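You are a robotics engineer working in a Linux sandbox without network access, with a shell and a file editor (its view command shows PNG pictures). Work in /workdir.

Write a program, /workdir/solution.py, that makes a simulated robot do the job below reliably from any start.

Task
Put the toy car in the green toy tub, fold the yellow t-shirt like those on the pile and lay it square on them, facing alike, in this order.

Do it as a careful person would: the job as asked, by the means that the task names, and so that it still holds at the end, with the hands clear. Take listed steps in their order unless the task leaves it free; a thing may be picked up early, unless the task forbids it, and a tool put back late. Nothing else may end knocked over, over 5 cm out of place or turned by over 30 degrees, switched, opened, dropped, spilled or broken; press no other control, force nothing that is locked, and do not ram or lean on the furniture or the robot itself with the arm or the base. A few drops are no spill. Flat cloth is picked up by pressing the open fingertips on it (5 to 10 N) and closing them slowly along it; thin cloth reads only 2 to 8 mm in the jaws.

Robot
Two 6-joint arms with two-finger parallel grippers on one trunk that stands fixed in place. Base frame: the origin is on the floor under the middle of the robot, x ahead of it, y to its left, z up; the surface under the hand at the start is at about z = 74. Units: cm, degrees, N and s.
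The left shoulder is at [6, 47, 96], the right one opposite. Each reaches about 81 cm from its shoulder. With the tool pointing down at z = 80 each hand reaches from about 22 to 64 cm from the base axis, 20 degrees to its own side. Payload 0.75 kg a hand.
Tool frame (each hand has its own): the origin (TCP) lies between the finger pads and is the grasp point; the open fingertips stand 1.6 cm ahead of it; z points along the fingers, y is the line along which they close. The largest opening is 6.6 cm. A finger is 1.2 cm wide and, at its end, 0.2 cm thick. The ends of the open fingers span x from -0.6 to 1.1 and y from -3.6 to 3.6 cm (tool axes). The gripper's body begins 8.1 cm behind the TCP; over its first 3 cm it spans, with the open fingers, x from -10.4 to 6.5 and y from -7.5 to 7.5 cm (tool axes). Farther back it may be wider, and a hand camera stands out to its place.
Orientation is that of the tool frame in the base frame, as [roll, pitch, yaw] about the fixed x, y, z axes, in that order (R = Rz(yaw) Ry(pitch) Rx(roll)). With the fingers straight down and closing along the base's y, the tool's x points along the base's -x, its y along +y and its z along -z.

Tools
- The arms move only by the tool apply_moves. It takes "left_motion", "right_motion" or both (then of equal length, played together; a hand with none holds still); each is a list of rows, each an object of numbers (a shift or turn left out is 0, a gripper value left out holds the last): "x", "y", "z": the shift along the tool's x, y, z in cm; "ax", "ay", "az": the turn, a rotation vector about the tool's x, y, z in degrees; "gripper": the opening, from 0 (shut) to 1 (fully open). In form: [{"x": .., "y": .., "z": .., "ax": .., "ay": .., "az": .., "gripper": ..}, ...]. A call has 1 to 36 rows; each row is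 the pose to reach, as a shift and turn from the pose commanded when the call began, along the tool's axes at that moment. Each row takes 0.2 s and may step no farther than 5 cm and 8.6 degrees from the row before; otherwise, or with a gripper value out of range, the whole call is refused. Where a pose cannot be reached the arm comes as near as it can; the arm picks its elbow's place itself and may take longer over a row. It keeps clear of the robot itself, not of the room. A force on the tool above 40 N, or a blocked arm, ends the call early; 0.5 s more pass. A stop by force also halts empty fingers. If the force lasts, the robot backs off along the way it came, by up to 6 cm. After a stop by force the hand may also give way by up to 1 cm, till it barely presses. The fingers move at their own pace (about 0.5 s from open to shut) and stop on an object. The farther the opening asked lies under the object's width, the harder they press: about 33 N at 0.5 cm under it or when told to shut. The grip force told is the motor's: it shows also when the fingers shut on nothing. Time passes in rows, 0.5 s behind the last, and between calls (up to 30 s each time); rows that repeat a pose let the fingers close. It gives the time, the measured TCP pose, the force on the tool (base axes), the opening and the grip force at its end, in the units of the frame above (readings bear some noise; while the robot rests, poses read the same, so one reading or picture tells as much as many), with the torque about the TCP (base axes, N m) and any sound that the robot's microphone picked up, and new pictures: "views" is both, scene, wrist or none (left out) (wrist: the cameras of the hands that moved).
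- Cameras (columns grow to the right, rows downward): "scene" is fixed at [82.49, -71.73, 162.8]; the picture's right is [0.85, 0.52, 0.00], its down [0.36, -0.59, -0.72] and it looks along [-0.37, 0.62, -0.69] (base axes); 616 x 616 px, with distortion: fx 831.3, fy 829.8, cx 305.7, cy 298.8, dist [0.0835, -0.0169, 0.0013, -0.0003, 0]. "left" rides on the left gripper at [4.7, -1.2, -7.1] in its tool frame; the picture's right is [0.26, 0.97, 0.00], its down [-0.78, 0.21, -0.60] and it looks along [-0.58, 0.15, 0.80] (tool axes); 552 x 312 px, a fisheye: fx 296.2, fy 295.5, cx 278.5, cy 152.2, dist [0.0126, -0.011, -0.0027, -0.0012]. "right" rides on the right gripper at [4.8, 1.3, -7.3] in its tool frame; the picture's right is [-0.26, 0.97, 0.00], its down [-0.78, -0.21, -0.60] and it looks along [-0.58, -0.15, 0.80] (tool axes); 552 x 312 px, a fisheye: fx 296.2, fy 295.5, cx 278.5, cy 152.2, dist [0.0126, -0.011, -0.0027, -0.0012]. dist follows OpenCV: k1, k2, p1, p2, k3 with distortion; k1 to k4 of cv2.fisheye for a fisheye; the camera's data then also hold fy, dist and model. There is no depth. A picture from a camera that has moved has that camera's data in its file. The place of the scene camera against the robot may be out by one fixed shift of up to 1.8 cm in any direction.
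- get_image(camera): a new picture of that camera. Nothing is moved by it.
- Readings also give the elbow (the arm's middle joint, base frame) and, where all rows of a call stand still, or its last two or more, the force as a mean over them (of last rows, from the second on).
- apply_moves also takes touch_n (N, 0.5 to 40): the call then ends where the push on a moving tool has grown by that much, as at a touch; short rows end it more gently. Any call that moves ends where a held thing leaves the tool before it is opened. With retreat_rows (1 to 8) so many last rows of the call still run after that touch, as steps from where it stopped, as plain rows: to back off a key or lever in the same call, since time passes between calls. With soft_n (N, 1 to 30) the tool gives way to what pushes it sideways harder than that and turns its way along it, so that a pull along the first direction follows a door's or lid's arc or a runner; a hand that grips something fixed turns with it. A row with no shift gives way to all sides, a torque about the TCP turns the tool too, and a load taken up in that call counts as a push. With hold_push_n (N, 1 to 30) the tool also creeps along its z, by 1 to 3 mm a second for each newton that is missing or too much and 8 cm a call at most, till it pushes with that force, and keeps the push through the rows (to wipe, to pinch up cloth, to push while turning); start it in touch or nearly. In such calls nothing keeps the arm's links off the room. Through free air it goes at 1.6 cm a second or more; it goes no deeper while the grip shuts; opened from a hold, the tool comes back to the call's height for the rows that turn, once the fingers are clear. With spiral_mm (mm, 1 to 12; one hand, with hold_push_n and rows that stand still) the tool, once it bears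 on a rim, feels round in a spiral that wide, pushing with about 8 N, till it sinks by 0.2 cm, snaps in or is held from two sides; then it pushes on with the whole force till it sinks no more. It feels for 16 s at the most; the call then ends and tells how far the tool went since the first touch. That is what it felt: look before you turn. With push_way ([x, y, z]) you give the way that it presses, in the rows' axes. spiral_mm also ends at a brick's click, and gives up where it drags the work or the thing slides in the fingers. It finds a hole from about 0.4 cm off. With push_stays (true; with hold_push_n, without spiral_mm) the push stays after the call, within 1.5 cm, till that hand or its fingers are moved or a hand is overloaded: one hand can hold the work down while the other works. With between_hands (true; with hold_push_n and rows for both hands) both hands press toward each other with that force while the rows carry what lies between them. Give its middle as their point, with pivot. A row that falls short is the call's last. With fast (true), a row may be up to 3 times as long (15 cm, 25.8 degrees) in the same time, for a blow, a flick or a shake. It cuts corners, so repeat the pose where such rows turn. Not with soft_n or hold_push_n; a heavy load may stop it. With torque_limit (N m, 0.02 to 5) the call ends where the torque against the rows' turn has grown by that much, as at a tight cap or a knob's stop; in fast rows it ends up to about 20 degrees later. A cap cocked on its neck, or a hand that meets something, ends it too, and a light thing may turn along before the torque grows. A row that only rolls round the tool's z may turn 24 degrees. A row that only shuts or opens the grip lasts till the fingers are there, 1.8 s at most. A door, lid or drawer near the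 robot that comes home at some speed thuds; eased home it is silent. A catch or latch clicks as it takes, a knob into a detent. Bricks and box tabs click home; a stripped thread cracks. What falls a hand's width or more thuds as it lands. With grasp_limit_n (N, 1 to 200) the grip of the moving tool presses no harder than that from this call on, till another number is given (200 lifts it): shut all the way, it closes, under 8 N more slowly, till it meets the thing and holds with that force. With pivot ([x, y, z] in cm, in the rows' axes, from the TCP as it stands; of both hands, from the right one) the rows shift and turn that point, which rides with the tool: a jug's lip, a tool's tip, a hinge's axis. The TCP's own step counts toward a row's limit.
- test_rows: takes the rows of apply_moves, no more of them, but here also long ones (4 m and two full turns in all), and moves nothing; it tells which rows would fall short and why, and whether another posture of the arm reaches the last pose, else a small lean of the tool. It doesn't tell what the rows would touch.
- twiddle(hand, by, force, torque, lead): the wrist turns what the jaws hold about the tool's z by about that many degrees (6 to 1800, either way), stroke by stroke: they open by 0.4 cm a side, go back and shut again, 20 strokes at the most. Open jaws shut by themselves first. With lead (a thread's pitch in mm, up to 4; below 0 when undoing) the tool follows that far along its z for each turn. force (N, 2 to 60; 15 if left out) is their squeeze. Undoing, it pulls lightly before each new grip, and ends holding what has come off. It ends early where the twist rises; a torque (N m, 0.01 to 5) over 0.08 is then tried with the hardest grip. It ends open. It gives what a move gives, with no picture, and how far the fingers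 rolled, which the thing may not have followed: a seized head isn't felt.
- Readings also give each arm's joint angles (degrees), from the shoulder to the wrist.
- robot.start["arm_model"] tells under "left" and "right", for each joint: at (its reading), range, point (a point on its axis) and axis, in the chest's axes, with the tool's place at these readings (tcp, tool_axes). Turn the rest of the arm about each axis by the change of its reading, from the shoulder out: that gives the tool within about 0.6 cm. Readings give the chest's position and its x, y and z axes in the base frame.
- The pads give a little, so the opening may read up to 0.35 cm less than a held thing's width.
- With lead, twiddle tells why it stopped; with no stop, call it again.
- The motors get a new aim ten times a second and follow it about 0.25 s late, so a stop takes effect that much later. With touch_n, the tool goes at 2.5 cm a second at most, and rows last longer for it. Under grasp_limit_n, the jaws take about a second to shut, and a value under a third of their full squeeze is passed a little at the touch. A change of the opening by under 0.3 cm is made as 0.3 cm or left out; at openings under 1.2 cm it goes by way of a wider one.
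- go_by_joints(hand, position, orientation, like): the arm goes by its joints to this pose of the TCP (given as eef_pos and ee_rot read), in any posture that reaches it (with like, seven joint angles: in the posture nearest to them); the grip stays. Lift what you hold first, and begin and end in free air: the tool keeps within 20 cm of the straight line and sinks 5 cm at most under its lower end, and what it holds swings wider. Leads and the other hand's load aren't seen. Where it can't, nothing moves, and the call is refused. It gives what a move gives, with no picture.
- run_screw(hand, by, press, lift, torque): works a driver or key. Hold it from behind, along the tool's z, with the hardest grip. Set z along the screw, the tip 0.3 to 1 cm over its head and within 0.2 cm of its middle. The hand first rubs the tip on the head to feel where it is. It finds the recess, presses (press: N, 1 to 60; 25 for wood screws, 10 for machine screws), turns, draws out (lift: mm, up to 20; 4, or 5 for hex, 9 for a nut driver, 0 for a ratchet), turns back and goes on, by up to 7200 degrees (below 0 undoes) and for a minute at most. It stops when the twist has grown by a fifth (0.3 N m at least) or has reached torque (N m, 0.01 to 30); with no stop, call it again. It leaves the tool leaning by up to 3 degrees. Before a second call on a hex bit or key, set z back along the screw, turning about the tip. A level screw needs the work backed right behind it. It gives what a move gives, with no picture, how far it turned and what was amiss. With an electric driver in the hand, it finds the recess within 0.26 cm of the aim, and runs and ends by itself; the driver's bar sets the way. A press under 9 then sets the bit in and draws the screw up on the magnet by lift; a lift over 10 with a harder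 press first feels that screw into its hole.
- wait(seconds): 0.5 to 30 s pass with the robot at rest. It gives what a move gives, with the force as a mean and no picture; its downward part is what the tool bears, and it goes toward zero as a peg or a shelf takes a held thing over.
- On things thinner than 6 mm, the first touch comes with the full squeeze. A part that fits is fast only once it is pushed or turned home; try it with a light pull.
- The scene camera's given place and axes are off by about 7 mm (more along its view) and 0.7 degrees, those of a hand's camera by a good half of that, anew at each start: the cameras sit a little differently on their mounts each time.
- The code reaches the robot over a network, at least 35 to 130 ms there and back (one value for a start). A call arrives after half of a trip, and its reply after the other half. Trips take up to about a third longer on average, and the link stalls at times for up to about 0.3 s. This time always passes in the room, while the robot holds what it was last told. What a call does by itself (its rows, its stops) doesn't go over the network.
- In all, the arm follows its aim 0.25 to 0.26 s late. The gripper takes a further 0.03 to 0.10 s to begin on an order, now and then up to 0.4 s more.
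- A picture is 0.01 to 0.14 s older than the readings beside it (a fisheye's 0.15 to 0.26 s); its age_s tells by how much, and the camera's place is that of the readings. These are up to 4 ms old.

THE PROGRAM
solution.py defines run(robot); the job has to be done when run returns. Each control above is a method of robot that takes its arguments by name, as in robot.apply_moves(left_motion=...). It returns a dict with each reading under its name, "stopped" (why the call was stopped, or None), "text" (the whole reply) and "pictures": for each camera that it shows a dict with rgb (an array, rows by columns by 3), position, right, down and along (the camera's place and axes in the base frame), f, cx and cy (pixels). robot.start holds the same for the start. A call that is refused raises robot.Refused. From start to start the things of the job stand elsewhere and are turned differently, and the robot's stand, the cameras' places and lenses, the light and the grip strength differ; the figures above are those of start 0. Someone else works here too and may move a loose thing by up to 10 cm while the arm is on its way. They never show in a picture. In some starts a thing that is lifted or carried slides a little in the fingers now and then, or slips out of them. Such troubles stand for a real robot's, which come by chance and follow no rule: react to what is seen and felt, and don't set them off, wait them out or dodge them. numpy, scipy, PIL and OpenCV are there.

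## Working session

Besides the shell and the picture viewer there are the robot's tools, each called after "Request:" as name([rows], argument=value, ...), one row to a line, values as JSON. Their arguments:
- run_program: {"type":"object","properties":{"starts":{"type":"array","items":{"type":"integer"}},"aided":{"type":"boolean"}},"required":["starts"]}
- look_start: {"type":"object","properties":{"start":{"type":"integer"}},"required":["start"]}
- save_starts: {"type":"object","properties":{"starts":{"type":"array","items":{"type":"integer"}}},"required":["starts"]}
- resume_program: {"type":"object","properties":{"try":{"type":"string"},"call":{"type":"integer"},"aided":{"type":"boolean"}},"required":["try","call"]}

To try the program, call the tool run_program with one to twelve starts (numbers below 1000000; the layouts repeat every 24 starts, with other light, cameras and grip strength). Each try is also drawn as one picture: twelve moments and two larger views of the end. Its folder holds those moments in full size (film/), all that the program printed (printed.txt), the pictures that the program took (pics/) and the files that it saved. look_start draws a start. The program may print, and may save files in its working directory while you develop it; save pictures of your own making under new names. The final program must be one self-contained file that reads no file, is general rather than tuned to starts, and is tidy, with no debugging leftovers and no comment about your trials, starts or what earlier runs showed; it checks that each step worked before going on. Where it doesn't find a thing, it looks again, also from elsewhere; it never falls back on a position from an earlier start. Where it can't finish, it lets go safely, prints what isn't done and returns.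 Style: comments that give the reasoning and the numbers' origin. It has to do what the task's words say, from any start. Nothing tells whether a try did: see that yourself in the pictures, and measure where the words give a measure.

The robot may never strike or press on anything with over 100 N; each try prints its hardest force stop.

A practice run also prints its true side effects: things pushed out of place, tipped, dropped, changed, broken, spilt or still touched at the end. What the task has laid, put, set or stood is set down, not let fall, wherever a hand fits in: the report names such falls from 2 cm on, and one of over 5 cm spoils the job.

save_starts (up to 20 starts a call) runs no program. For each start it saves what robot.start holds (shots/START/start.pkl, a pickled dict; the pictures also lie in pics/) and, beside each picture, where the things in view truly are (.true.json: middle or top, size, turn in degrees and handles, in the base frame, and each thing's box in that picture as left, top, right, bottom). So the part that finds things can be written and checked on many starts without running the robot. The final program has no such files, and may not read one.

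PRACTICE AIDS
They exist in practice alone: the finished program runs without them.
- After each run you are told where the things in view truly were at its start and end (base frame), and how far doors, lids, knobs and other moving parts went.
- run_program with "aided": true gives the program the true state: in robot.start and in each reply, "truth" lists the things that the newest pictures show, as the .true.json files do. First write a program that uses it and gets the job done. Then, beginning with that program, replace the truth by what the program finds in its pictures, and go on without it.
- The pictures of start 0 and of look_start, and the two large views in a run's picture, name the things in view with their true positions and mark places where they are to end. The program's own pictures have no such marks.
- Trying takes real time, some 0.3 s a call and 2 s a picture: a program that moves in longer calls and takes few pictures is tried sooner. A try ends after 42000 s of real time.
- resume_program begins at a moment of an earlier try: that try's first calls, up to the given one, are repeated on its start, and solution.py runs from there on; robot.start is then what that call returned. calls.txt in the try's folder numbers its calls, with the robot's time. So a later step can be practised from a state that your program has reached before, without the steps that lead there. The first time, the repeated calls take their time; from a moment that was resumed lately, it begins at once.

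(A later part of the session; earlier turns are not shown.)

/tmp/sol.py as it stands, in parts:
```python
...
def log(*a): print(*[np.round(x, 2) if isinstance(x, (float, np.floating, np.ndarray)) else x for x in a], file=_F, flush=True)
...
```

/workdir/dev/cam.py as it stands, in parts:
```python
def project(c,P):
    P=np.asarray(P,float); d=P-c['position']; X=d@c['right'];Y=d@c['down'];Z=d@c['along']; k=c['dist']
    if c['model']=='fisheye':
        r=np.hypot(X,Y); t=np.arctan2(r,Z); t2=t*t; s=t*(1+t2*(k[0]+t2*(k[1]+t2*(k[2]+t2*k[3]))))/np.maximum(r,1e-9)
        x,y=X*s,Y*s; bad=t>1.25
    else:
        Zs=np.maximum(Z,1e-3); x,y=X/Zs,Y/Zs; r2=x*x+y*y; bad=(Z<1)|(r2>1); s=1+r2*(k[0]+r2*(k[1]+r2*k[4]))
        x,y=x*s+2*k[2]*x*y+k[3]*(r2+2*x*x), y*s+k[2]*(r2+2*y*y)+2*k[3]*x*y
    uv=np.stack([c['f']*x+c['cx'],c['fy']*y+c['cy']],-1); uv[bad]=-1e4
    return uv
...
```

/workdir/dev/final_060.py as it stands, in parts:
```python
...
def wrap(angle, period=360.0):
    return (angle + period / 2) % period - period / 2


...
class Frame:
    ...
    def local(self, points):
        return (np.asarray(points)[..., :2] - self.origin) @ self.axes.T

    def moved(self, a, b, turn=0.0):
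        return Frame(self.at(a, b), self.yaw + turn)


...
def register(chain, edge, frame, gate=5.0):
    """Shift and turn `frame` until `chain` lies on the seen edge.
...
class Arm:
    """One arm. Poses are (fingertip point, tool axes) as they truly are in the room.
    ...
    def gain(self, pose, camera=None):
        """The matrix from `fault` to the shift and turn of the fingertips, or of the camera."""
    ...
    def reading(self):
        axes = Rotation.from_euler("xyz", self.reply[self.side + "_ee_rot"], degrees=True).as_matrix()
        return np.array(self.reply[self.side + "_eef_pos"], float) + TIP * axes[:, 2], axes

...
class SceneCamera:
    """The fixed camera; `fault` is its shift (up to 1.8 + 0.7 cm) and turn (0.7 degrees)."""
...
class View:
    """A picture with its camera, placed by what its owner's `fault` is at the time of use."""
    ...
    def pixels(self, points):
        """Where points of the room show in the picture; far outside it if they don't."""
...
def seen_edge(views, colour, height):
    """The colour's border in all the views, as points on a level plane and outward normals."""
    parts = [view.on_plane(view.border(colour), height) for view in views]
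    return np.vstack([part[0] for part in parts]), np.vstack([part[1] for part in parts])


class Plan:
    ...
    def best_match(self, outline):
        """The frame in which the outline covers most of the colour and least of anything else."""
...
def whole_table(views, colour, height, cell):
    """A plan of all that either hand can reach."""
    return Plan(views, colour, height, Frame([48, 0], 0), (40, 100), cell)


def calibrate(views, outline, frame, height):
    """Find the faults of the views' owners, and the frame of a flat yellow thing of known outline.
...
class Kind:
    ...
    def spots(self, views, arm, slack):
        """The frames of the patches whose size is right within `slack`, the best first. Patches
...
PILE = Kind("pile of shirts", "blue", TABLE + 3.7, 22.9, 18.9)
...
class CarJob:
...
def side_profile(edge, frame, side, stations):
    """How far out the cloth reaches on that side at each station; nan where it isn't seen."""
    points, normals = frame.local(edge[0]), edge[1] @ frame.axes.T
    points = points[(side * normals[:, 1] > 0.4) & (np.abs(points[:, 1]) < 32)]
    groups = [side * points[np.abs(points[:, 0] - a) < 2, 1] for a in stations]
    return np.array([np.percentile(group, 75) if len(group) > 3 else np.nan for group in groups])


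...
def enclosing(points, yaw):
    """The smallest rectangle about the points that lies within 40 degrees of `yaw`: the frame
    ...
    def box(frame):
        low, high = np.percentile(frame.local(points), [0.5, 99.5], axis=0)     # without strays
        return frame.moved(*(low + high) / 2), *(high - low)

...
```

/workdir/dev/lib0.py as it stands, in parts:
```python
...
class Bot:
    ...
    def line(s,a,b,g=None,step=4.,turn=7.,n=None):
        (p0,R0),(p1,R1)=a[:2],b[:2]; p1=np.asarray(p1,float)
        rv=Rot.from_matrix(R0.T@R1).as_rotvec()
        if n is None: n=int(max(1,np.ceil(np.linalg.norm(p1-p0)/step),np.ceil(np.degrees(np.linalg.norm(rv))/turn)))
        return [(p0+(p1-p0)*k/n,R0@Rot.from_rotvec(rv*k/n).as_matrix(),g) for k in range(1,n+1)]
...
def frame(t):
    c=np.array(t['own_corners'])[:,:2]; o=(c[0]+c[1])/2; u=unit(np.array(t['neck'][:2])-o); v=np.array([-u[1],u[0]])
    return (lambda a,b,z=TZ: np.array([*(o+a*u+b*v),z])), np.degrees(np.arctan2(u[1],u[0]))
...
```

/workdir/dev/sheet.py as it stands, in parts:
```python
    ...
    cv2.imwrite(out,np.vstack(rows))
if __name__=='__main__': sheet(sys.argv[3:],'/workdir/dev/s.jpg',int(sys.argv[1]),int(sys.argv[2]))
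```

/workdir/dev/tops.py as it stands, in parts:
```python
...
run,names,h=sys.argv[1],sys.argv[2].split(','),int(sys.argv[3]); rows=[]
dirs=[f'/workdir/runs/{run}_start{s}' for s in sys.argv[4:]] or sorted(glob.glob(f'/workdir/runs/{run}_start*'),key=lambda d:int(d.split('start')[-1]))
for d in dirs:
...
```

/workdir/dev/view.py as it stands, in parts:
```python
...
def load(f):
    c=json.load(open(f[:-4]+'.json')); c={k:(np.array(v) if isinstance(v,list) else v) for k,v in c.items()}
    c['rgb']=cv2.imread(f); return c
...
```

View /workdir/dev/s.jpg

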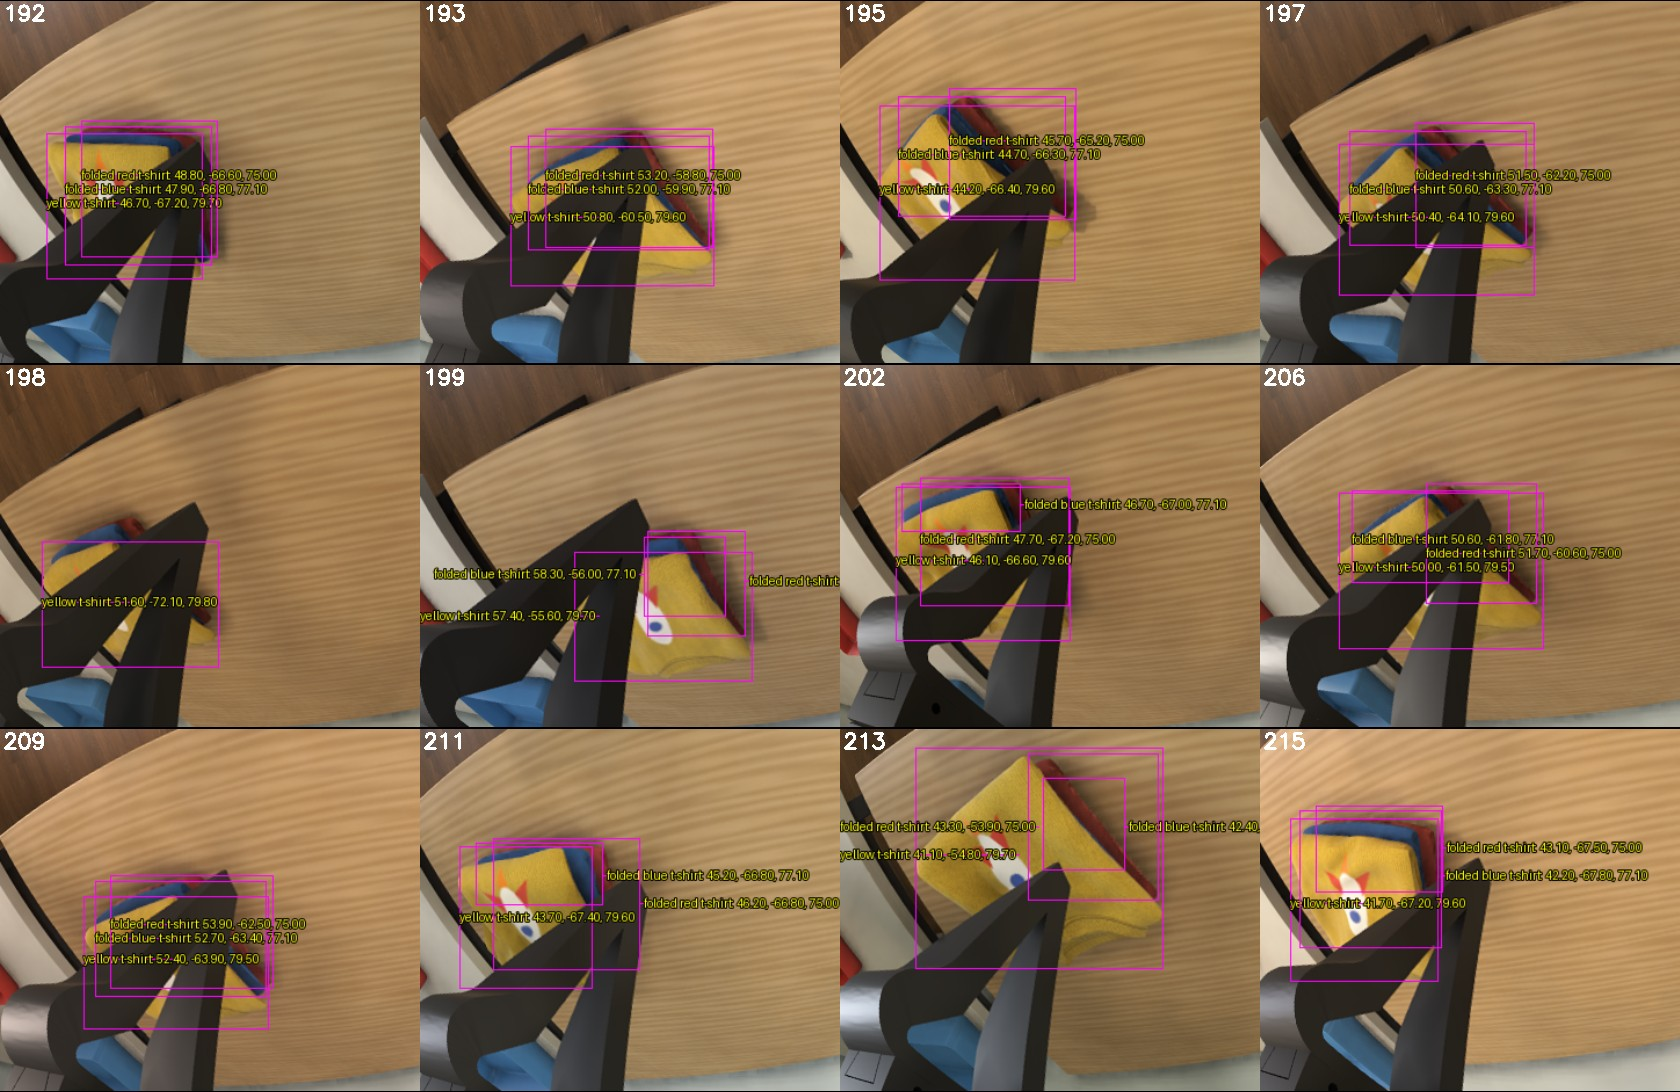

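Request:
run_program(starts=[218,220,224,225,227,228,229,231,232,234,236,238])

```text
start 218: the program ran to its end; ended at 306 s after 160 calls; force stops 0; side effects: none; picture: runs/061_start218/film.png
truly, at the start (base frame, cm): toy car middle [34.1, 5.4, 76.2], turned 75.0 degrees; toy tub top [47.3, 14.6, 74.4], turned -100.0 degrees; yellow t-shirt middle [49.2, -24.7, 74.2], its own corners (two of the hem, then the upper outer ends) [[28.9, -44.7, 74.2], [23.8, -11.8, 74.2], [56.7, 2.0, 74.3], [64.5, -47.9, 74.3]], the middle of its top edge [69.2, -21.6, 74.2], 100% lying open; green toy tub middle [47.3, 14.6, 76.2], turned -100.0 degrees
truly, at the end (base frame, cm): toy car middle [47.3, 14.5, 76.6], turned 81.0 degrees; toy tub top [47.3, 14.6, 74.4], turned -100.0 degrees; yellow t-shirt middle [36.4, -67.6, 79.6], its own corners (two of the hem, then the upper outer ends) [[46.1, -65.1, 79.4], [42.9, -71.3, 78.6], [41.7, -62.8, 79.5], [41.1, -72.7, 80.9]], the middle of its top edge [46.8, -69.8, 78.7], 26% lying open; green toy tub middle [47.3, 14.6, 76.2], turned -100.0 degrees; folded blue t-shirt middle [37.0, -67.7, 77.1], turned -96.0 degrees; folded red t-shirt middle [38.0, -68.0, 75.0], turned -99.0 degrees
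The shirt is folded to 21.5 x 18.3 cm and lies within 1.0 cm of the pile's edges.

start 220: the program ran to its end; ended at 309 s after 159 calls; force stops 0; side effects: none; picture: runs/061_start220/film.png
truly, at the start (base frame, cm): toy car middle [31.1, 11.8, 76.2], turned 154.0 degrees; toy tub top [48.1, 13.2, 74.4], turned -100.0 degrees; yellow t-shirt middle [53.1, -18.9, 74.2], its own corners (two of the hem, then the upper outer ends) [[32.2, -38.3, 74.2], [28.1, -5.2, 74.2], [61.4, 7.5, 74.3], [67.6, -42.6, 74.3]], the middle of its top edge [73.2, -16.5, 74.2], 100% lying open; green toy tub middle [48.1, 13.2, 76.2], turned -100.0 degrees; folded blue t-shirt middle [50.0, -58.9, 77.1], turned -96.0 degrees; folded red t-shirt middle [51.0, -59.2, 75.0], turned -99.0 degrees
truly, at the end (base frame, cm): toy car middle [48.1, 13.2, 76.6], turned 80.0 degrees; toy tub top [48.1, 13.2, 74.4], turned -100.0 degrees; yellow t-shirt middle [49.0, -58.8, 79.7], its own corners (two of the hem, then the upper outer ends) [[57.2, -58.2, 78.3], [56.5, -61.8, 78.3], [54.0, -53.9, 79.4], [54.7, -61.8, 80.6]], the middle of its top edge [58.7, -59.7, 78.5], 25% lying open; folded blue t-shirt middle [50.0, -58.9, 77.1], turned -96.0 degrees; green toy tub middle [48.1, 13.2, 76.2], turned -100.0 degrees; folded red t-shirt middle [51.0, -59.2, 75.0], turned -99.0 degrees
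The shirt is folded to 21.0 x 19.0 cm and lies within 1.3 cm of the pile's edges.

start 224: the program ran to its end; ended at 291 s after 152 calls; force stops 0; side effects: none; picture: runs/061_start224/film.png
truly, at the start (base frame, cm): toy car middle [29.4, 6.4, 76.2], turned -46.0 degrees; toy tub top [48.9, 13.0, 74.4], turned -103.0 degrees; yellow t-shirt middle [48.1, -23.9, 74.2], its own corners (two of the hem, then the upper outer ends) [[27.2, -43.3, 74.2], [23.1, -10.2, 74.2], [56.4, 2.5, 74.3], [62.6, -47.6, 74.3]], the middle of its top edge [68.2, -21.5, 74.2], 100% lying open; green toy tub middle [48.9, 13.0, 76.2], turned -103.0 degrees
truly, at the end (base frame, cm): toy car middle [48.7, 12.2, 76.6], turned 81.0 degrees; toy tub top [48.9, 13.0, 74.4], turned -103.0 degrees; yellow t-shirt middle [36.9, -62.7, 79.6], its own corners (two of the hem, then the upper outer ends) [[46.4, -61.5, 78.3], [44.4, -65.9, 78.3], [40.9, -56.0, 79.6], [40.9, -67.0, 80.5]], the middle of its top edge [47.6, -62.1, 78.4], 26% lying open; folded blue t-shirt middle [37.1, -62.3, 77.1], turned -90.0 degrees; folded red t-shirt middle [38.1, -62.0, 75.0], turned -92.0 degrees; green toy tub middle [48.9, 13.0, 76.2], turned -103.0 degrees
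The shirt is folded to 21.3 x 18.6 cm and lies within 1.3 cm of the pile's edges.

start 225: the program ran to its end; ended at 285 s after 157 calls; force stops 0; side effects: none; picture: runs/061_start225/film.png
truly, at the start (base frame, cm): toy car middle [38.5, 17.3, 76.2], turned -74.0 degrees; toy tub top [56.8, 15.8, 74.4], turned -86.0 degrees; yellow t-shirt middle [50.2, -24.7, 74.2], its own corners (two of the hem, then the upper outer ends) [[29.1, -43.9, 74.2], [25.3, -10.8, 74.2], [58.8, 1.6, 74.3], [64.4, -48.5, 74.3]], the middle of its top edge [70.4, -22.5, 74.2], 100% lying open; green toy tub middle [56.8, 15.8, 76.2], turned -86.0 degrees; folded blue t-shirt middle [43.1, -59.9, 77.1], turned -103.0 degrees; folded red t-shirt middle [44.0, -60.0, 75.0], turned -105.0 degrees
truly, at the end (base frame, cm): toy car middle [56.7, 15.6, 76.6], turned -89.0 degrees; toy tub top [56.8, 15.8, 74.4], turned -86.0 degrees; yellow t-shirt middle [41.8, -58.7, 79.6], its own corners (two of the hem, then the upper outer ends) [[49.1, -59.0, 78.3], [48.0, -62.2, 78.3], [46.7, -54.9, 79.2], [46.0, -64.1, 80.9]], the middle of its top edge [52.9, -60.8, 78.8], 26% lying open; folded blue t-shirt middle [43.1, -59.9, 77.1], turned -103.0 degrees; folded red t-shirt middle [44.0, -60.0, 75.0], turned -105.0 degrees; green toy tub middle [56.8, 15.8, 76.2], turned -86.0 degrees
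The shirt is folded to 22.5 x 18.5 cm and lies within 1.4 cm of the pile's edges.

start 227: the program ran to its end; ended at 318 s after 166 calls; force stops 0; side effects: none; picture: runs/061_start227/film.png
truly, at the start (base frame, cm): toy car middle [41.1, -6.3, 76.2], turned 83.0 degrees; toy tub top [55.3, 9.3, 74.4], turned -56.0 degrees; yellow t-shirt middle [47.3, -30.1, 74.2], its own corners (two of the hem, then the upper outer ends) [[26.1, -49.2, 74.2], [22.5, -16.0, 74.2], [56.1, -3.8, 74.3], [61.4, -54.0, 74.3]], the middle of its top edge [67.5, -28.0, 74.2], 100% lying open; green toy tub middle [55.3, 9.3, 76.2], turned -56.0 degrees
truly, at the end (base frame, cm): toy car middle [55.1, 9.3, 76.6], turned 123.0 degrees; toy tub top [55.3, 9.4, 74.4], turned -56.0 degrees; yellow t-shirt middle [48.1, -72.9, 79.5], its own corners (two of the hem, then the upper outer ends) [[56.9, -68.8, 78.5], [54.7, -75.1, 78.3], [49.8, -65.8, 78.9], [53.9, -71.3, 80.7]], the middle of its top edge [57.1, -66.6, 78.7], 27% lying open; green toy tub middle [55.3, 9.4, 76.2], turned -56.0 degrees
The shirt is folded to 21.0 x 20.1 cm and lies within 1.9 cm of the pile's edges.

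start 228: the program ran to its end; ended at 323 s after 174 calls; force stops 0; side effects: none; picture: runs/061_start228/film.png
truly, at the start (base frame, cm): toy car middle [36.8, 17.9, 76.2], turned -102.0 degrees; toy tub top [49.9, 28.8, 74.4], turned -71.0 degrees; yellow t-shirt middle [48.1, -13.9, 74.2], its own corners (two of the hem, then the upper outer ends) [[27.2, -33.3, 74.2], [23.1, -0.2, 74.2], [56.4, 12.5, 74.3], [62.6, -37.6, 74.3]], the middle of its top edge [68.2, -11.5, 74.2], 100% lying open; green toy tub middle [49.9, 28.8, 76.2], turned -71.0 degrees
truly, at the end (base frame, cm): toy car middle [50.1, 28.3, 76.6], turned -70.0 degrees; toy tub top [49.9, 28.8, 74.4], turned -71.0 degrees; yellow t-shirt middle [39.1, -51.0, 79.6], its own corners (two of the hem, then the upper outer ends) [[48.0, -53.9, 79.0], [45.8, -55.5, 78.6], [45.7, -47.8, 79.8], [44.8, -54.3, 80.5]], the middle of its top edge [49.5, -54.1, 78.6], 26% lying open; folded blue t-shirt middle [40.0, -51.6, 77.1], turned -111.0 degrees; folded red t-shirt middle [40.9, -51.2, 75.0], turned -114.0 degrees; green toy tub middle [49.9, 28.8, 76.2], turned -71.0 degrees
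The shirt is folded to 22.0 x 18.5 cm and lies within 0.9 cm of the pile's edges.

start 229: the program ran to its end; ended at 279 s after 152 calls; force stops 0; side effects: none; picture: runs/061_start229/film.png
truly, at the start (base frame, cm): toy car middle [36.4, 13.4, 76.2], turned 7.0 degrees; toy tub top [49.7, 11.8, 74.4], turned -99.0 degrees; yellow t-shirt middle [48.1, -23.9, 74.2], its own corners (two of the hem, then the upper outer ends) [[27.2, -43.3, 74.2], [23.1, -10.2, 74.2], [56.4, 2.5, 74.3], [62.6, -47.6, 74.3]], the middle of its top edge [68.2, -21.5, 74.2], 100% lying open; green toy tub middle [49.7, 11.8, 76.2], turned -99.0 degrees; folded blue t-shirt middle [41.8, -63.9, 77.1], turned -75.0 degrees; folded red t-shirt middle [42.8, -62.7, 75.0], turned -78.0 degrees
truly, at the end (base frame, cm): toy car middle [49.5, 11.0, 76.6], turned 82.0 degrees; toy tub top [49.7, 11.8, 74.4], turned -99.0 degrees; yellow t-shirt middle [41.4, -64.2, 79.6], its own corners (two of the hem, then the upper outer ends) [[50.2, -65.4, 78.4], [48.7, -67.3, 78.3], [45.7, -58.7, 79.2], [47.2, -65.8, 80.8]], the middle of its top edge [51.4, -59.5, 78.5], 27% lying open; folded blue t-shirt middle [41.8, -63.9, 77.1], turned -75.0 degrees; folded red t-shirt middle [42.8, -62.7, 75.0], turned -78.0 degrees; green toy tub middle [49.7, 11.8, 76.2], turned -99.0 degrees
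Not done: laying the folded shirt square on the pile (an edge lies 2.6 cm off the pile's)

start 231: the program ran to its end; ended at 289 s after 157 calls; force stops 0; side effects: none; picture: runs/061_start231/film.png
truly, at the start (base frame, cm): toy car middle [33.0, 16.2, 76.2], turned 123.0 degrees; toy tub top [46.3, 15.7, 74.4], turned -114.0 degrees; yellow t-shirt middle [53.1, -18.9, 74.2], its own corners (two of the hem, then the upper outer ends) [[32.2, -38.3, 74.2], [28.1, -5.2, 74.2], [61.4, 7.5, 74.3], [67.6, -42.6, 74.3]], the middle of its top edge [73.2, -16.5, 74.2], 100% lying open; green toy tub middle [46.3, 15.7, 76.2], turned -114.0 degrees
truly, at the end (base frame, cm): toy car middle [46.0, 14.8, 76.6], turned -114.0 degrees; toy tub top [46.3, 15.7, 74.4], turned -114.0 degrees; yellow t-shirt middle [42.7, -59.1, 79.6], its own corners (two of the hem, then the upper outer ends) [[51.3, -58.0, 78.7], [50.1, -63.6, 78.3], [46.8, -54.0, 79.1], [48.1, -63.4, 80.3]], the middle of its top edge [54.3, -58.6, 78.3], 27% lying open; folded blue t-shirt middle [43.3, -59.8, 77.1], turned -87.0 degrees; folded red t-shirt middle [44.4, -59.2, 75.0], turned -89.0 degrees; green toy tub middle [46.3, 15.7, 76.2], turned -114.0 degrees
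The shirt is folded to 22.2 x 18.3 cm and lies within 1.5 cm of the pile's edges.

start 232: the program ran to its end; ended at 299 s after 160 calls; force stops 0; side effects: none; picture: runs/061_start232/film.png
truly, at the start (base frame, cm): toy car middle [36.5, 7.2, 76.2], turned 20.0 degrees; toy tub top [56.4, 10.5, 74.4], turned -89.0 degrees; yellow t-shirt middle [48.1, -28.9, 74.2], its own corners (two of the hem, then the upper outer ends) [[27.2, -48.3, 74.2], [23.1, -15.2, 74.2], [56.4, -2.5, 74.3], [62.6, -52.6, 74.3]], the middle of its top edge [68.2, -26.5, 74.2], 100% lying open; folded blue t-shirt middle [41.4, -64.3, 77.1], turned -95.0 degrees; folded red t-shirt middle [42.4, -64.5, 75.0], turned -98.0 degrees; green toy tub middle [56.4, 10.5, 76.2], turned -89.0 degrees
truly, at the end (base frame, cm): toy car middle [56.0, 10.7, 76.6], turned 90.0 degrees; toy tub top [56.4, 10.5, 74.4], turned -89.0 degrees; yellow t-shirt middle [40.5, -64.2, 79.5], its own corners (two of the hem, then the upper outer ends) [[49.9, -64.1, 78.4], [48.2, -67.4, 78.3], [45.5, -58.6, 79.2], [46.3, -67.7, 80.5]], the middle of its top edge [51.6, -64.7, 78.5], 25% lying open; folded blue t-shirt middle [41.4, -64.3, 77.1], turned -95.0 degrees; folded red t-shirt middle [42.4, -64.5, 75.0], turned -98.0 degrees; fan capacitor middle [30.4, 70.5, 74.9], turned -84.0 degrees; orange tape roll middle [41.0, 71.0, 74.9], turned 90.0 degrees; green toy tub middle [56.4, 10.5, 76.2], turned -89.0 degrees
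The shirt is folded to 22.4 x 17.6 cm and lies within 0.9 cm of the pile's edges.

start 234: the program ran to its end; ended at 296 s after 159 calls; force stops 0; side effects: none; picture: runs/061_start234/film.png
truly, at the start (base frame, cm): toy car middle [37.7, 12.3, 76.2], turned -46.0 degrees; toy tub top [61.2, 23.3, 74.4], turned -62.0 degrees; yellow t-shirt middle [53.1, -18.9, 74.2], its own corners (two of the hem, then the upper outer ends) [[32.2, -38.3, 74.2], [28.1, -5.2, 74.2], [61.4, 7.6, 74.3], [67.6, -42.5, 74.3]], the middle of its top edge [73.2, -16.4, 74.2], 100% lying open
truly, at the end (base frame, cm): toy car middle [61.1, 22.5, 76.6], turned 117.0 degrees; toy tub top [61.2, 23.3, 74.4], turned -62.0 degrees; yellow t-shirt middle [41.7, -60.4, 79.7], its own corners (two of the hem, then the upper outer ends) [[36.6, -52.7, 78.6], [48.4, -60.4, 78.3], [46.1, -55.7, 80.1], [47.0, -61.8, 80.7]], the middle of its top edge [50.2, -58.5, 78.4], 27% lying open; folded blue t-shirt middle [42.4, -60.2, 77.1], turned -77.0 degrees; folded red t-shirt middle [43.4, -58.9, 75.0], turned -79.0 degrees; green toy tub middle [61.2, 23.3, 76.2], turned -62.0 degrees
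The shirt is folded to 21.7 x 20.2 cm and lies within 2.0 cm of the pile's edges.

start 236: the program ran to its end; ended at 318 s after 170 calls; force stops 0; side effects: none; picture: runs/061_start236/film.png
truly, at the start (base frame, cm): toy car middle [41.7, 21.5, 76.2], turned -153.0 degrees; toy tub top [59.2, 24.4, 74.4], turned -94.0 degrees; yellow t-shirt middle [58.1, -18.9, 74.2], its own corners (two of the hem, then the upper outer ends) [[37.2, -38.3, 74.2], [33.1, -5.2, 74.2], [66.4, 7.5, 74.3], [72.6, -42.6, 74.3]], the middle of its top edge [78.2, -16.5, 74.2], 100% lying open; green toy tub middle [59.2, 24.4, 76.2], turned -94.0 degrees
truly, at the end (base frame, cm): toy car middle [58.8, 23.6, 76.6], turned -94.0 degrees; toy tub top [59.2, 24.4, 74.4], turned -94.0 degrees; yellow t-shirt middle [48.2, -54.2, 79.7], its own corners (two of the hem, then the upper outer ends) [[56.6, -52.8, 78.3], [55.9, -56.3, 78.7], [54.2, -52.6, 80.3], [54.4, -55.7, 80.3]], the middle of its top edge [59.9, -54.3, 78.3], 26% lying open; folded blue t-shirt middle [48.8, -54.6, 77.1], turned -88.0 degrees; folded red t-shirt middle [49.8, -54.1, 75.0], turned -91.0 degrees; green toy tub middle [59.2, 24.4, 76.2], turned -94.0 degrees
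The shirt is folded to 22.1 x 18.7 cm and lies within 1.3 cm of the pile's edges.

start 238: the program ran to its end; ended at 373 s after 190 calls; force stops 0; side effects: none; picture: runs/061_start238/film.png
truly, at the start (base frame, cm): toy car middle [35.0, 0.7, 76.2], turned -21.0 degrees; toy tub top [57.2, 11.8, 74.4], turned -91.0 degrees; yellow t-shirt middle [53.1, -23.9, 74.2], its own corners (two of the hem, then the upper outer ends) [[32.2, -43.3, 74.2], [28.1, -10.2, 74.2], [61.4, 2.5, 74.3], [67.6, -47.6, 74.3]], the middle of its top edge [73.2, -21.5, 74.2], 100% lying open; green toy tub middle [57.2, 11.8, 76.2], turned -91.0 degrees
truly, at the end (base frame, cm): toy car middle [56.7, 11.4, 76.6], turned -85.0 degrees; toy tub top [57.2, 11.8, 74.4], turned -91.0 degrees; yellow t-shirt middle [49.9, -69.3, 79.5], its own corners (two of the hem, then the upper outer ends) [[58.7, -65.8, 78.8], [58.2, -69.1, 79.0], [53.6, -64.0, 79.7], [55.6, -68.3, 80.0]], the middle of its top edge [60.4, -65.9, 78.3], 27% lying open; folded blue t-shirt middle [49.7, -69.2, 77.1], turned -77.0 degrees; green toy tub middle [57.2, 11.8, 76.2], turned -91.0 degrees; folded red t-shirt middle [50.7, -67.9, 75.0], turned -79.0 degrees; fan capacitor middle [35.4, 75.5, 74.9], turned -84.0 degrees
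The shirt is folded to 21.6 x 19.2 cm and lies within 1.2 cm of the pile's edges.
```

```bash
cd /workdir; ls runs/061_start229/pics | grep png | tr '\n' ' '
cat > dev/ends.py <<'E'
"""Rectified last right-camera pictures of a final-build run (camera as read, centred on the yellow patch)."""
import cv2,glob,json,sys,os,numpy as np
def rect(f,z,yaw=0,half=16,res=.1):
    c=json.load(open(f[:-3]+'json')); im=cv2.imread(f)
    K=np.array([[c['f'],0,c['cx']],[0,c['fy'],c['cy']],[0,0,1.]]); ax=np.array([c['right'],c['down'],c['along']]); p=np.array(c['position'])
    def warp(o,half,res):
        A,B=np.meshgrid(np.arange(half,-half,-res),np.arange(half,-half,-res),indexing='ij'); cs,sn=np.cos(np.radians(yaw)),np.sin(np.radians(yaw))
        P=np.dstack([o[0]+A*cs-B*sn,o[1]+A*sn+B*cs,np.full(A.shape,z)])
        px=cv2.fisheye.projectPoints(((P.reshape(-1,3)-p)@ax.T)[:,None],np.zeros(3),np.zeros(3),K,np.array(c['dist']))[0].reshape(*A.shape,2).astype(np.float32)
        return cv2.remap(im,px,None,cv2.INTER_CUBIC),P
    o=p+ax[2]*(z-p[2])/ax[2,2]; w,P=warp(o,25,.4); w=w.astype(float)+3
    m=(np.log(w[...,1]/w[...,0])>.72)&(np.abs(np.log(w[...,2]/w[...,1])-.25)<.25)
    if m.any(): o=P[m].mean(0)
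    return warp(o,half,res)[0]
if __name__=='__main__':
    run=sys.argv[1]; T=[]
    for d in sorted(glob.glob(f'/workdir/runs/{run}_start*')):
        fs=sorted(glob.glob(d+'/pics/*_right.png'))
        if fs: cv2.imwrite(d+'/end_top.png',rect(fs[-1],79.2))
        im=cv2.imread(d+'/end_top.png').astype(float); im=np.clip((im/np.percentile(im[...,2],95))**1.3*225,0,255).astype(np.uint8)
        cv2.putText(im,d.split('start')[1],(3,20),0,.7,(255,255,255),2); T.append(im)
    while len(T)%4: T.append(T[0]*0)
    cv2.imwrite('/workdir/dev/s.jpg',np.vstack([np.hstack(T[i:i+4]) for i in range(0,len(T),4)]),[1,92])
E
python3 dev/ends.py 061; mkdir -p keep; for d in runs/061_*; do cp -r $d/pics keep/$(basename $d); done; du -sh keep
```

```text
000_left.png 000_right.png 000_scene.png 002_right.png 004_right.png 007_right.png 009_right.png 013_left.png 016_left.png 017_scene.png 019_left.png 021_left.png 024_left.png 025_scene.png 027_left.png 030_left.png 032_left.png 040_scene.png 046_scene.png 048_left.png 051_scene.png 052_right.png 054_right.png 057_right.png 070_right.png 072_right.png 086_right.png 088_right.png 101_right.png 103_right.png 116_right.png 118_right.png 128_right.png 141_right.png 142_scene.png 143_right.png 145_right.png 147_right.png 148_scene.png 157_right.png 158_scene.png 180_right.png 141M	keep
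```

View /workdir/dev/s.jpg

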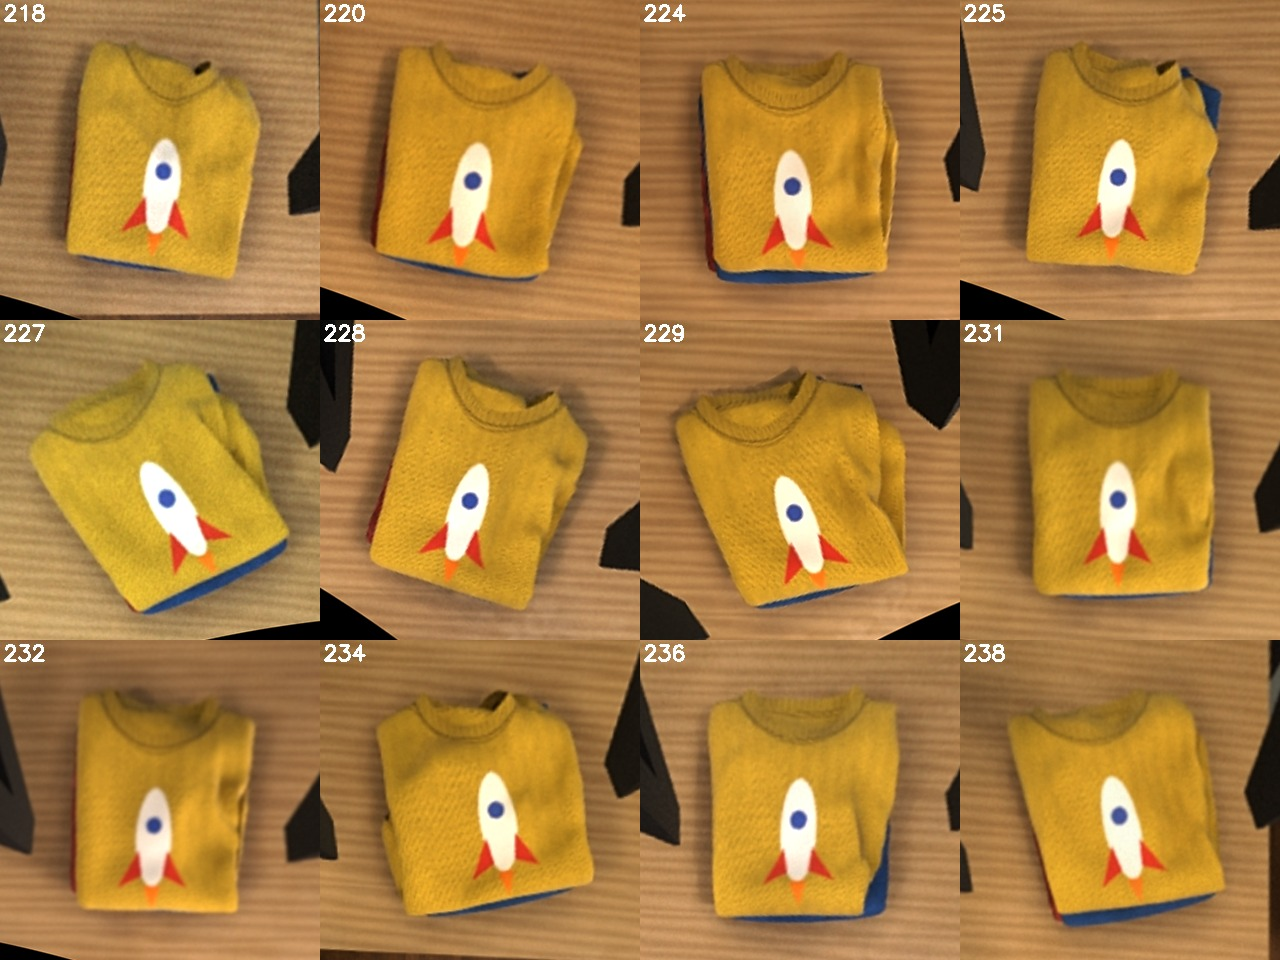

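```bash
cd /workdir && cat > dev/meas.py <<'E'
"""Replays the calibration on a final-build run's pictures and measures the laid shirt in the pile's frame."""
import cv2,glob,json,sys,os,pickle,importlib.util,numpy as np
sp=importlib.util.spec_from_file_location('S','/workdir/dev/final_060.py'); S=importlib.util.module_from_spec(sp); sp.loader.exec_module(S)
from scipy.spatial.transform import Rotation
START=pickle.load(open(sorted(glob.glob('/workdir/shots/*/start.pkl'))[0],'rb'))
class R: start=START
def load(f):
    c=json.load(open(f[:-3]+'json')); c['rgb']=cv2.imread(f)[...,::-1].copy(); return c
def mount(arm):
    tip,ax=arm.reading(); p=START['pictures'][arm.side]
    return ax.T@(np.array(p['position'])-tip), np.array([p[k] for k in('right','down','along')])@ax
def view(arm,f):
    c=load(f); lens,M=mount(arm); C=np.array([c[k] for k in('right','down','along')]); ax=Rotation.from_matrix(C.T@M).as_matrix()
    v=S.View(c,arm,arm.gain((np.array(c['position'])-ax@lens,ax),np.array(c['position']))); v.rgb=c['rgb']; v.n=int(os.path.basename(f)[:3]); return v
def top(v,frame,z,box=(-15,15,-14,14),res=.07):
    A,B=np.meshgrid(np.arange(box[1],box[0],-res),np.arange(box[3],box[2],-res),indexing='ij')
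    P=np.dstack([frame.origin+np.dstack([A,B])@frame.axes,np.full(A.shape,z)])
    im=cv2.remap(v.rgb,v.pixels(P),None,cv2.INTER_CUBIC)[...,::-1].astype(float)
    return np.ascontiguousarray(np.clip((im/np.percentile(im[...,2],95))**1.4*230,0,255).astype(np.uint8)), lambda ab:np.c_[(box[3]-ab[:,1])/res,(box[1]-ab[:,0])/res].astype(np.int32)
def replay(d):
    l,r,sc=S.Arm(R,'left'),S.Arm(R,'right'),S.SceneCamera(R)
    RV=[view(r,f) for f in sorted(glob.glob(d+'/*_right.png'))]; LV=[view(l,f) for f in sorted(glob.glob(d+'/*_left.png'))[:3]]
    vs=[sc.view({'pictures':{'scene':load(d+'/000_scene.png')}}),LV[0],RV[0]]
    sh=S.whole_table(vs,'yellow',S.CLOTH,1.).best_match(S.SHIRT); sh,mis=S.calibrate(vs+RV[1:5]+LV[1:],S.SHIRT,sh,S.CLOTH)
    k=max(i for i,v in enumerate(RV) if v.masks['blue'][100:220,200:360].mean()>.3 and S.PILE.spots([v],r,9)); pv=RV[k]
    fr=S.PILE.spots([pv],r,9)[0]; fr=fr.moved(0,0,0 if abs(fr.yaw)<90 else 180); be=S.seen_edge([pv],'blue',S.PILE.height)
    return r,RV,k,sh,S.register(S.FOLDED,be,fr,3.)[0],be
if __name__=='__main__':
    run=sys.argv[1]; T=[]
    for d in sorted(glob.glob(f'/workdir/keep/{run}_start*')):
        s=d.split('start')[1]
        r,RV,k,sh,pile,be=replay(d); e=S.seen_edge([RV[-1]],'yellow',79.2); P=pile.local(e[0]); P=P[np.abs(P).max(1)<18]
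        fr,L,W=S.enclosing(e[0],pile.yaw); st=np.arange(-8,9,4.)
        print(s,'box %.1f x %.1f turn %.1f'%(L,W,S.wrap(fr.yaw-pile.yaw)),'mid',pile.local(fr.origin).round(1),'a',P[:,0].min().round(1),P[:,0].max().round(1),'left',S.side_profile(e,pile,1,st).round(1),'right',S.side_profile(e,pile,-1,st).round(1),'looks',len(RV)-k-1)
        if sys.argv[2:] and s not in sys.argv[2:]: continue
        im,px=top(RV[-1],pile,79.2); B=pile.local(be[0]); B=B[np.abs(B).max(1)<14]
        for p in px(B[::6]): cv2.circle(im,tuple(map(int,p)),1,(255,255,0),-1)
        for b in range(-14,15): x=px(np.array([[0,b]]))[0,0]; cv2.line(im,(int(x),im.shape[0]-(12 if b%5==0 else 6)),(int(x),im.shape[0]),(255,255,255))
        cv2.putText(im,s,(3,20),0,.7,(255,255,255),2); T.append(im)
    while len(T)%4: T.append(T[0]*0)
    cv2.imwrite('/workdir/dev/s.jpg',np.vstack([np.hstack(T[i:i+4]) for i in range(0,len(T),4)]),[1,92])
E
time python3 dev/meas.py 061
```

```text
218 box 21.5 x 18.3 turn -4.5 mid [ 0.1 -0. ] a -11.2 11.5 left [8.9 8.8 8.8 8.8 8.5] right [8.3 8.9 9.1 9.4 7.9] looks 4
220 box 21.0 x 19.0 turn -2.0 mid [ 0.  -0.4] a -10.6 10.8 left [8.4 8.3 8.5 8.8 8.8] right [ 8.2  8.7  9.5 10.   8.4] looks 4
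224 box 21.3 x 18.6 turn -1.0 mid [ 0.7 -0.8] a -10.1 11.6 left [8.3 8.2 8.3 8.3 8.4] right [ 8.5  9.3  9.9 10.   8.9] looks 4
225 box 22.5 x 18.5 turn 3.0 mid [0.  0.6] a -11.7 11.1 left [ 9.3  9.5  9.8 10.   9.8] right [8.3 8.2 8.2 8.5 6. ] looks 4
227 box 21.0 x 20.1 turn 1.5 mid [0.4 0.6] a -10.1 11.0 left [ 9.1  9.7 10.3 10.7 10.7] right [8.2 8.6 9.4 9.1 7.6] looks 4
228 box 22.0 x 18.5 turn 2.5 mid [0.2 0.1] a -11.0 11.1 left [8.4 8.7 9.  9.5 9.6] right [8.7 8.5 8.8 9.  8.3] looks 5
229 box 21.4 x 21.5 turn -4.0 mid [ 0.2 -0.1] a -10.9 11.4 left [ 8.6  9.3  9.8 10.2 10.1] right [ 8.1  9.4 10.7 10.5  8.5] looks 3
231 box 22.2 x 18.3 turn -2.5 mid [0.8 0.6] a -10.4 12.1 left [10.   9.8  9.6  9.5  9.3] right [7.5 8.4 8.5 8.5 8.4] looks 4
232 box 22.4 x 17.6 turn -1.0 mid [ 0.4 -0. ] a -10.8 11.7 left [8.5 8.5 8.6 8.7 8.7] right [8.2 8.3 8.6 8.9 8.9] looks 4
234 box 21.7 x 20.2 turn -4.5 mid [ 0.5 -0. ] a -10.2 11.7 left [ 9.9 10.2 10.1  9.1  8.7] right [ 9.4  9.7 10.1 10.1  8.3] looks 4
236 box 22.1 x 18.7 turn -1.5 mid [0.9 0.1] a -10.3 12.2 left [9.4 9.4 9.2 9.  9.2] right [6.2 7.6 8.8 9.4 9.1] looks 4
238 box 21.6 x 19.2 turn -1.0 mid [ 0.7 -0.4] a -10.3 11.6 left [8.7 8.8 8.8 8.9 9. ] right [ 8.7  9.3  9.7 10.   9.5] looks 5
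real	0m17.384s
user	0m26.903s
sys	0m0.813s
```

View /workdir/dev/s.jpg

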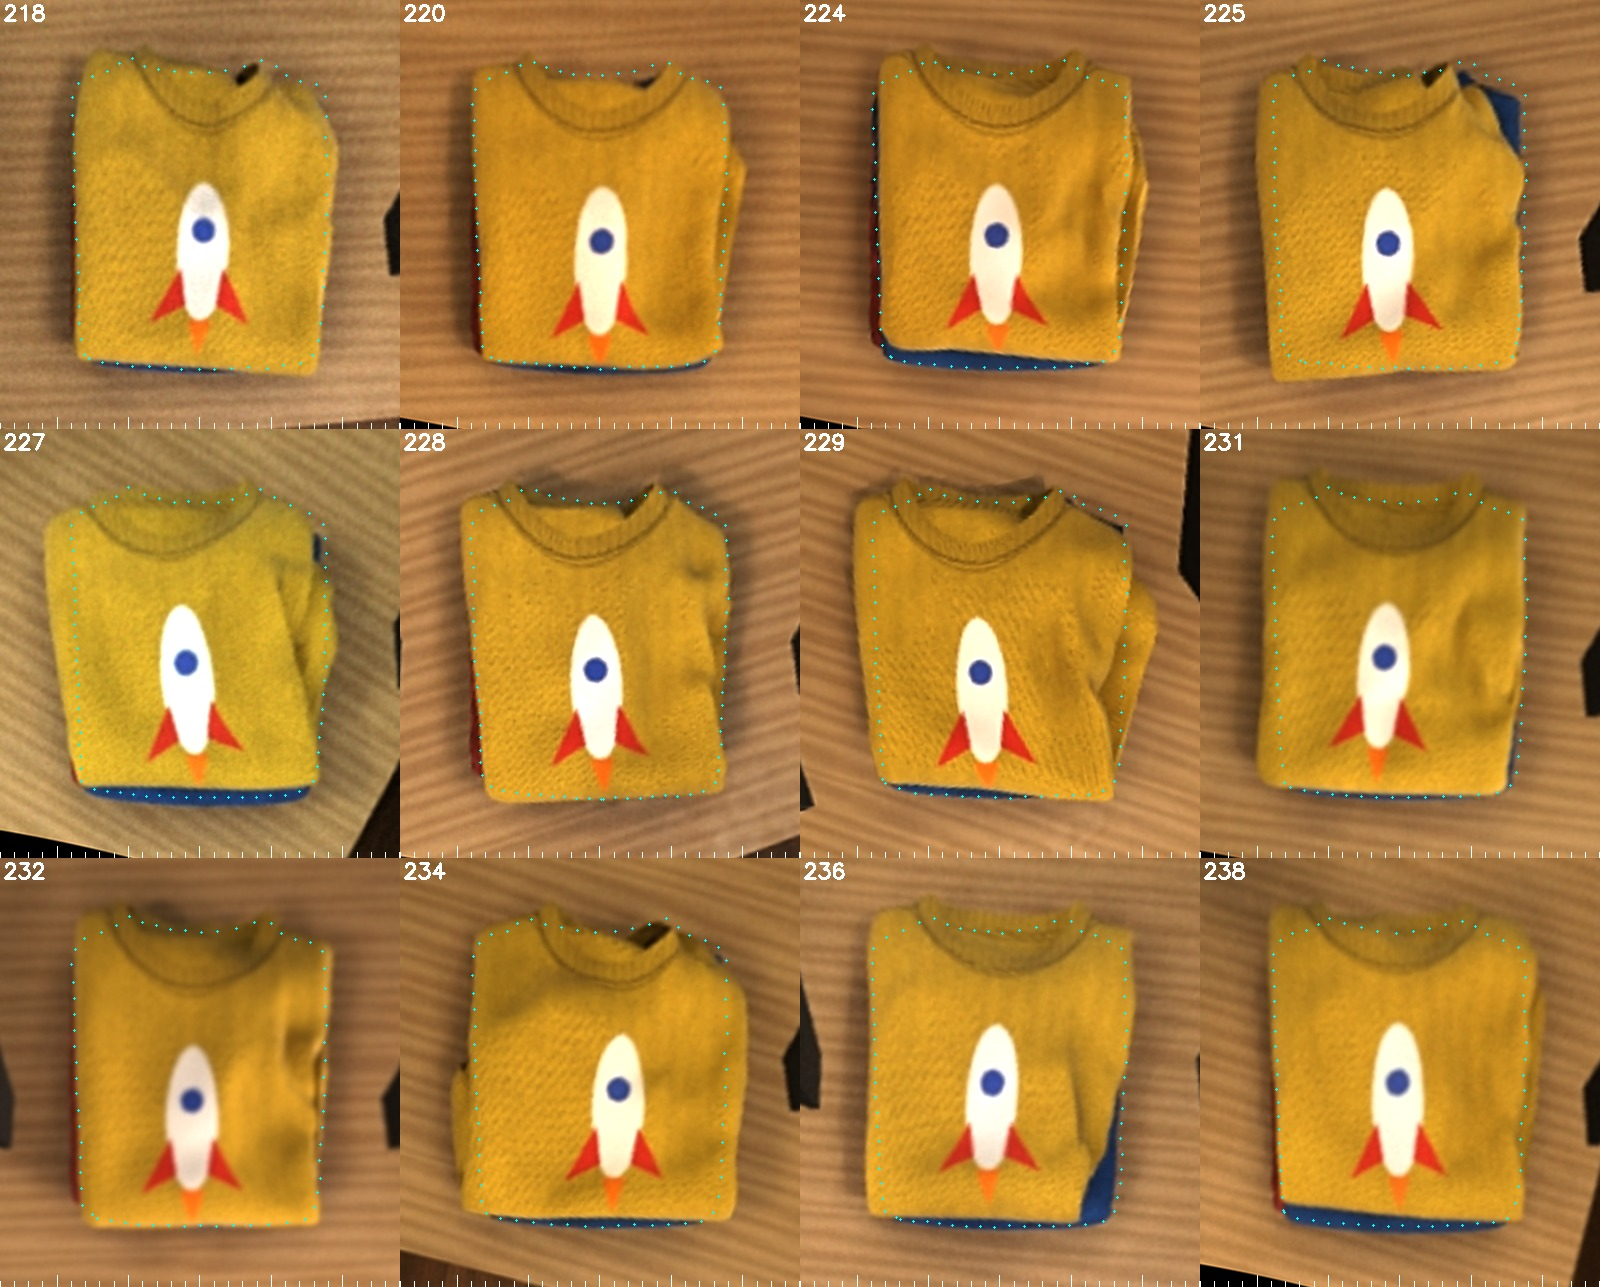

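```bash
cd /workdir
cat > dev/ba.py <<'E'
import sys; sys.path.insert(0,'/workdir/dev'); from meas import *
run=sys.argv[1]; C=[]
for d in sorted(glob.glob(f'/workdir/keep/{run}_start*')):
    s=d.split('start')[1]
    if sys.argv[2:] and s not in sys.argv[2:]: continue
    r,RV,k,sh,pile,be=replay(d); pk=[];en=[]
    for v in RV[k+1:]:
        e=S.seen_edge([v],'yellow',75); fr,L,W=S.enclosing(e[0],pile.yaw)
        (en if pile.local(fr.origin)[1]<8 else pk).append((v,fr))
    col=[top(pk[-1][0],pk[-1][1],75,(-13,13,-12,12),.09)[0]]+[top(v,pile,79.2,(-13,13,-12,12),.09)[0] for v,_ in en]
    while len(col)<4: col.append(col[0]*0)
    c=np.vstack(col[:4]); cv2.putText(c,s,(3,20),0,.7,(255,255,255),2); C.append(c)
cv2.imwrite('/workdir/dev/s.jpg',np.hstack(C[:6]),[1,92])
if C[6:]: cv2.imwrite('/workdir/dev/s2.jpg',np.hstack(C[6:]),[1,92])
E
python3 dev/ba.py 061
```

```text
(no output)
```

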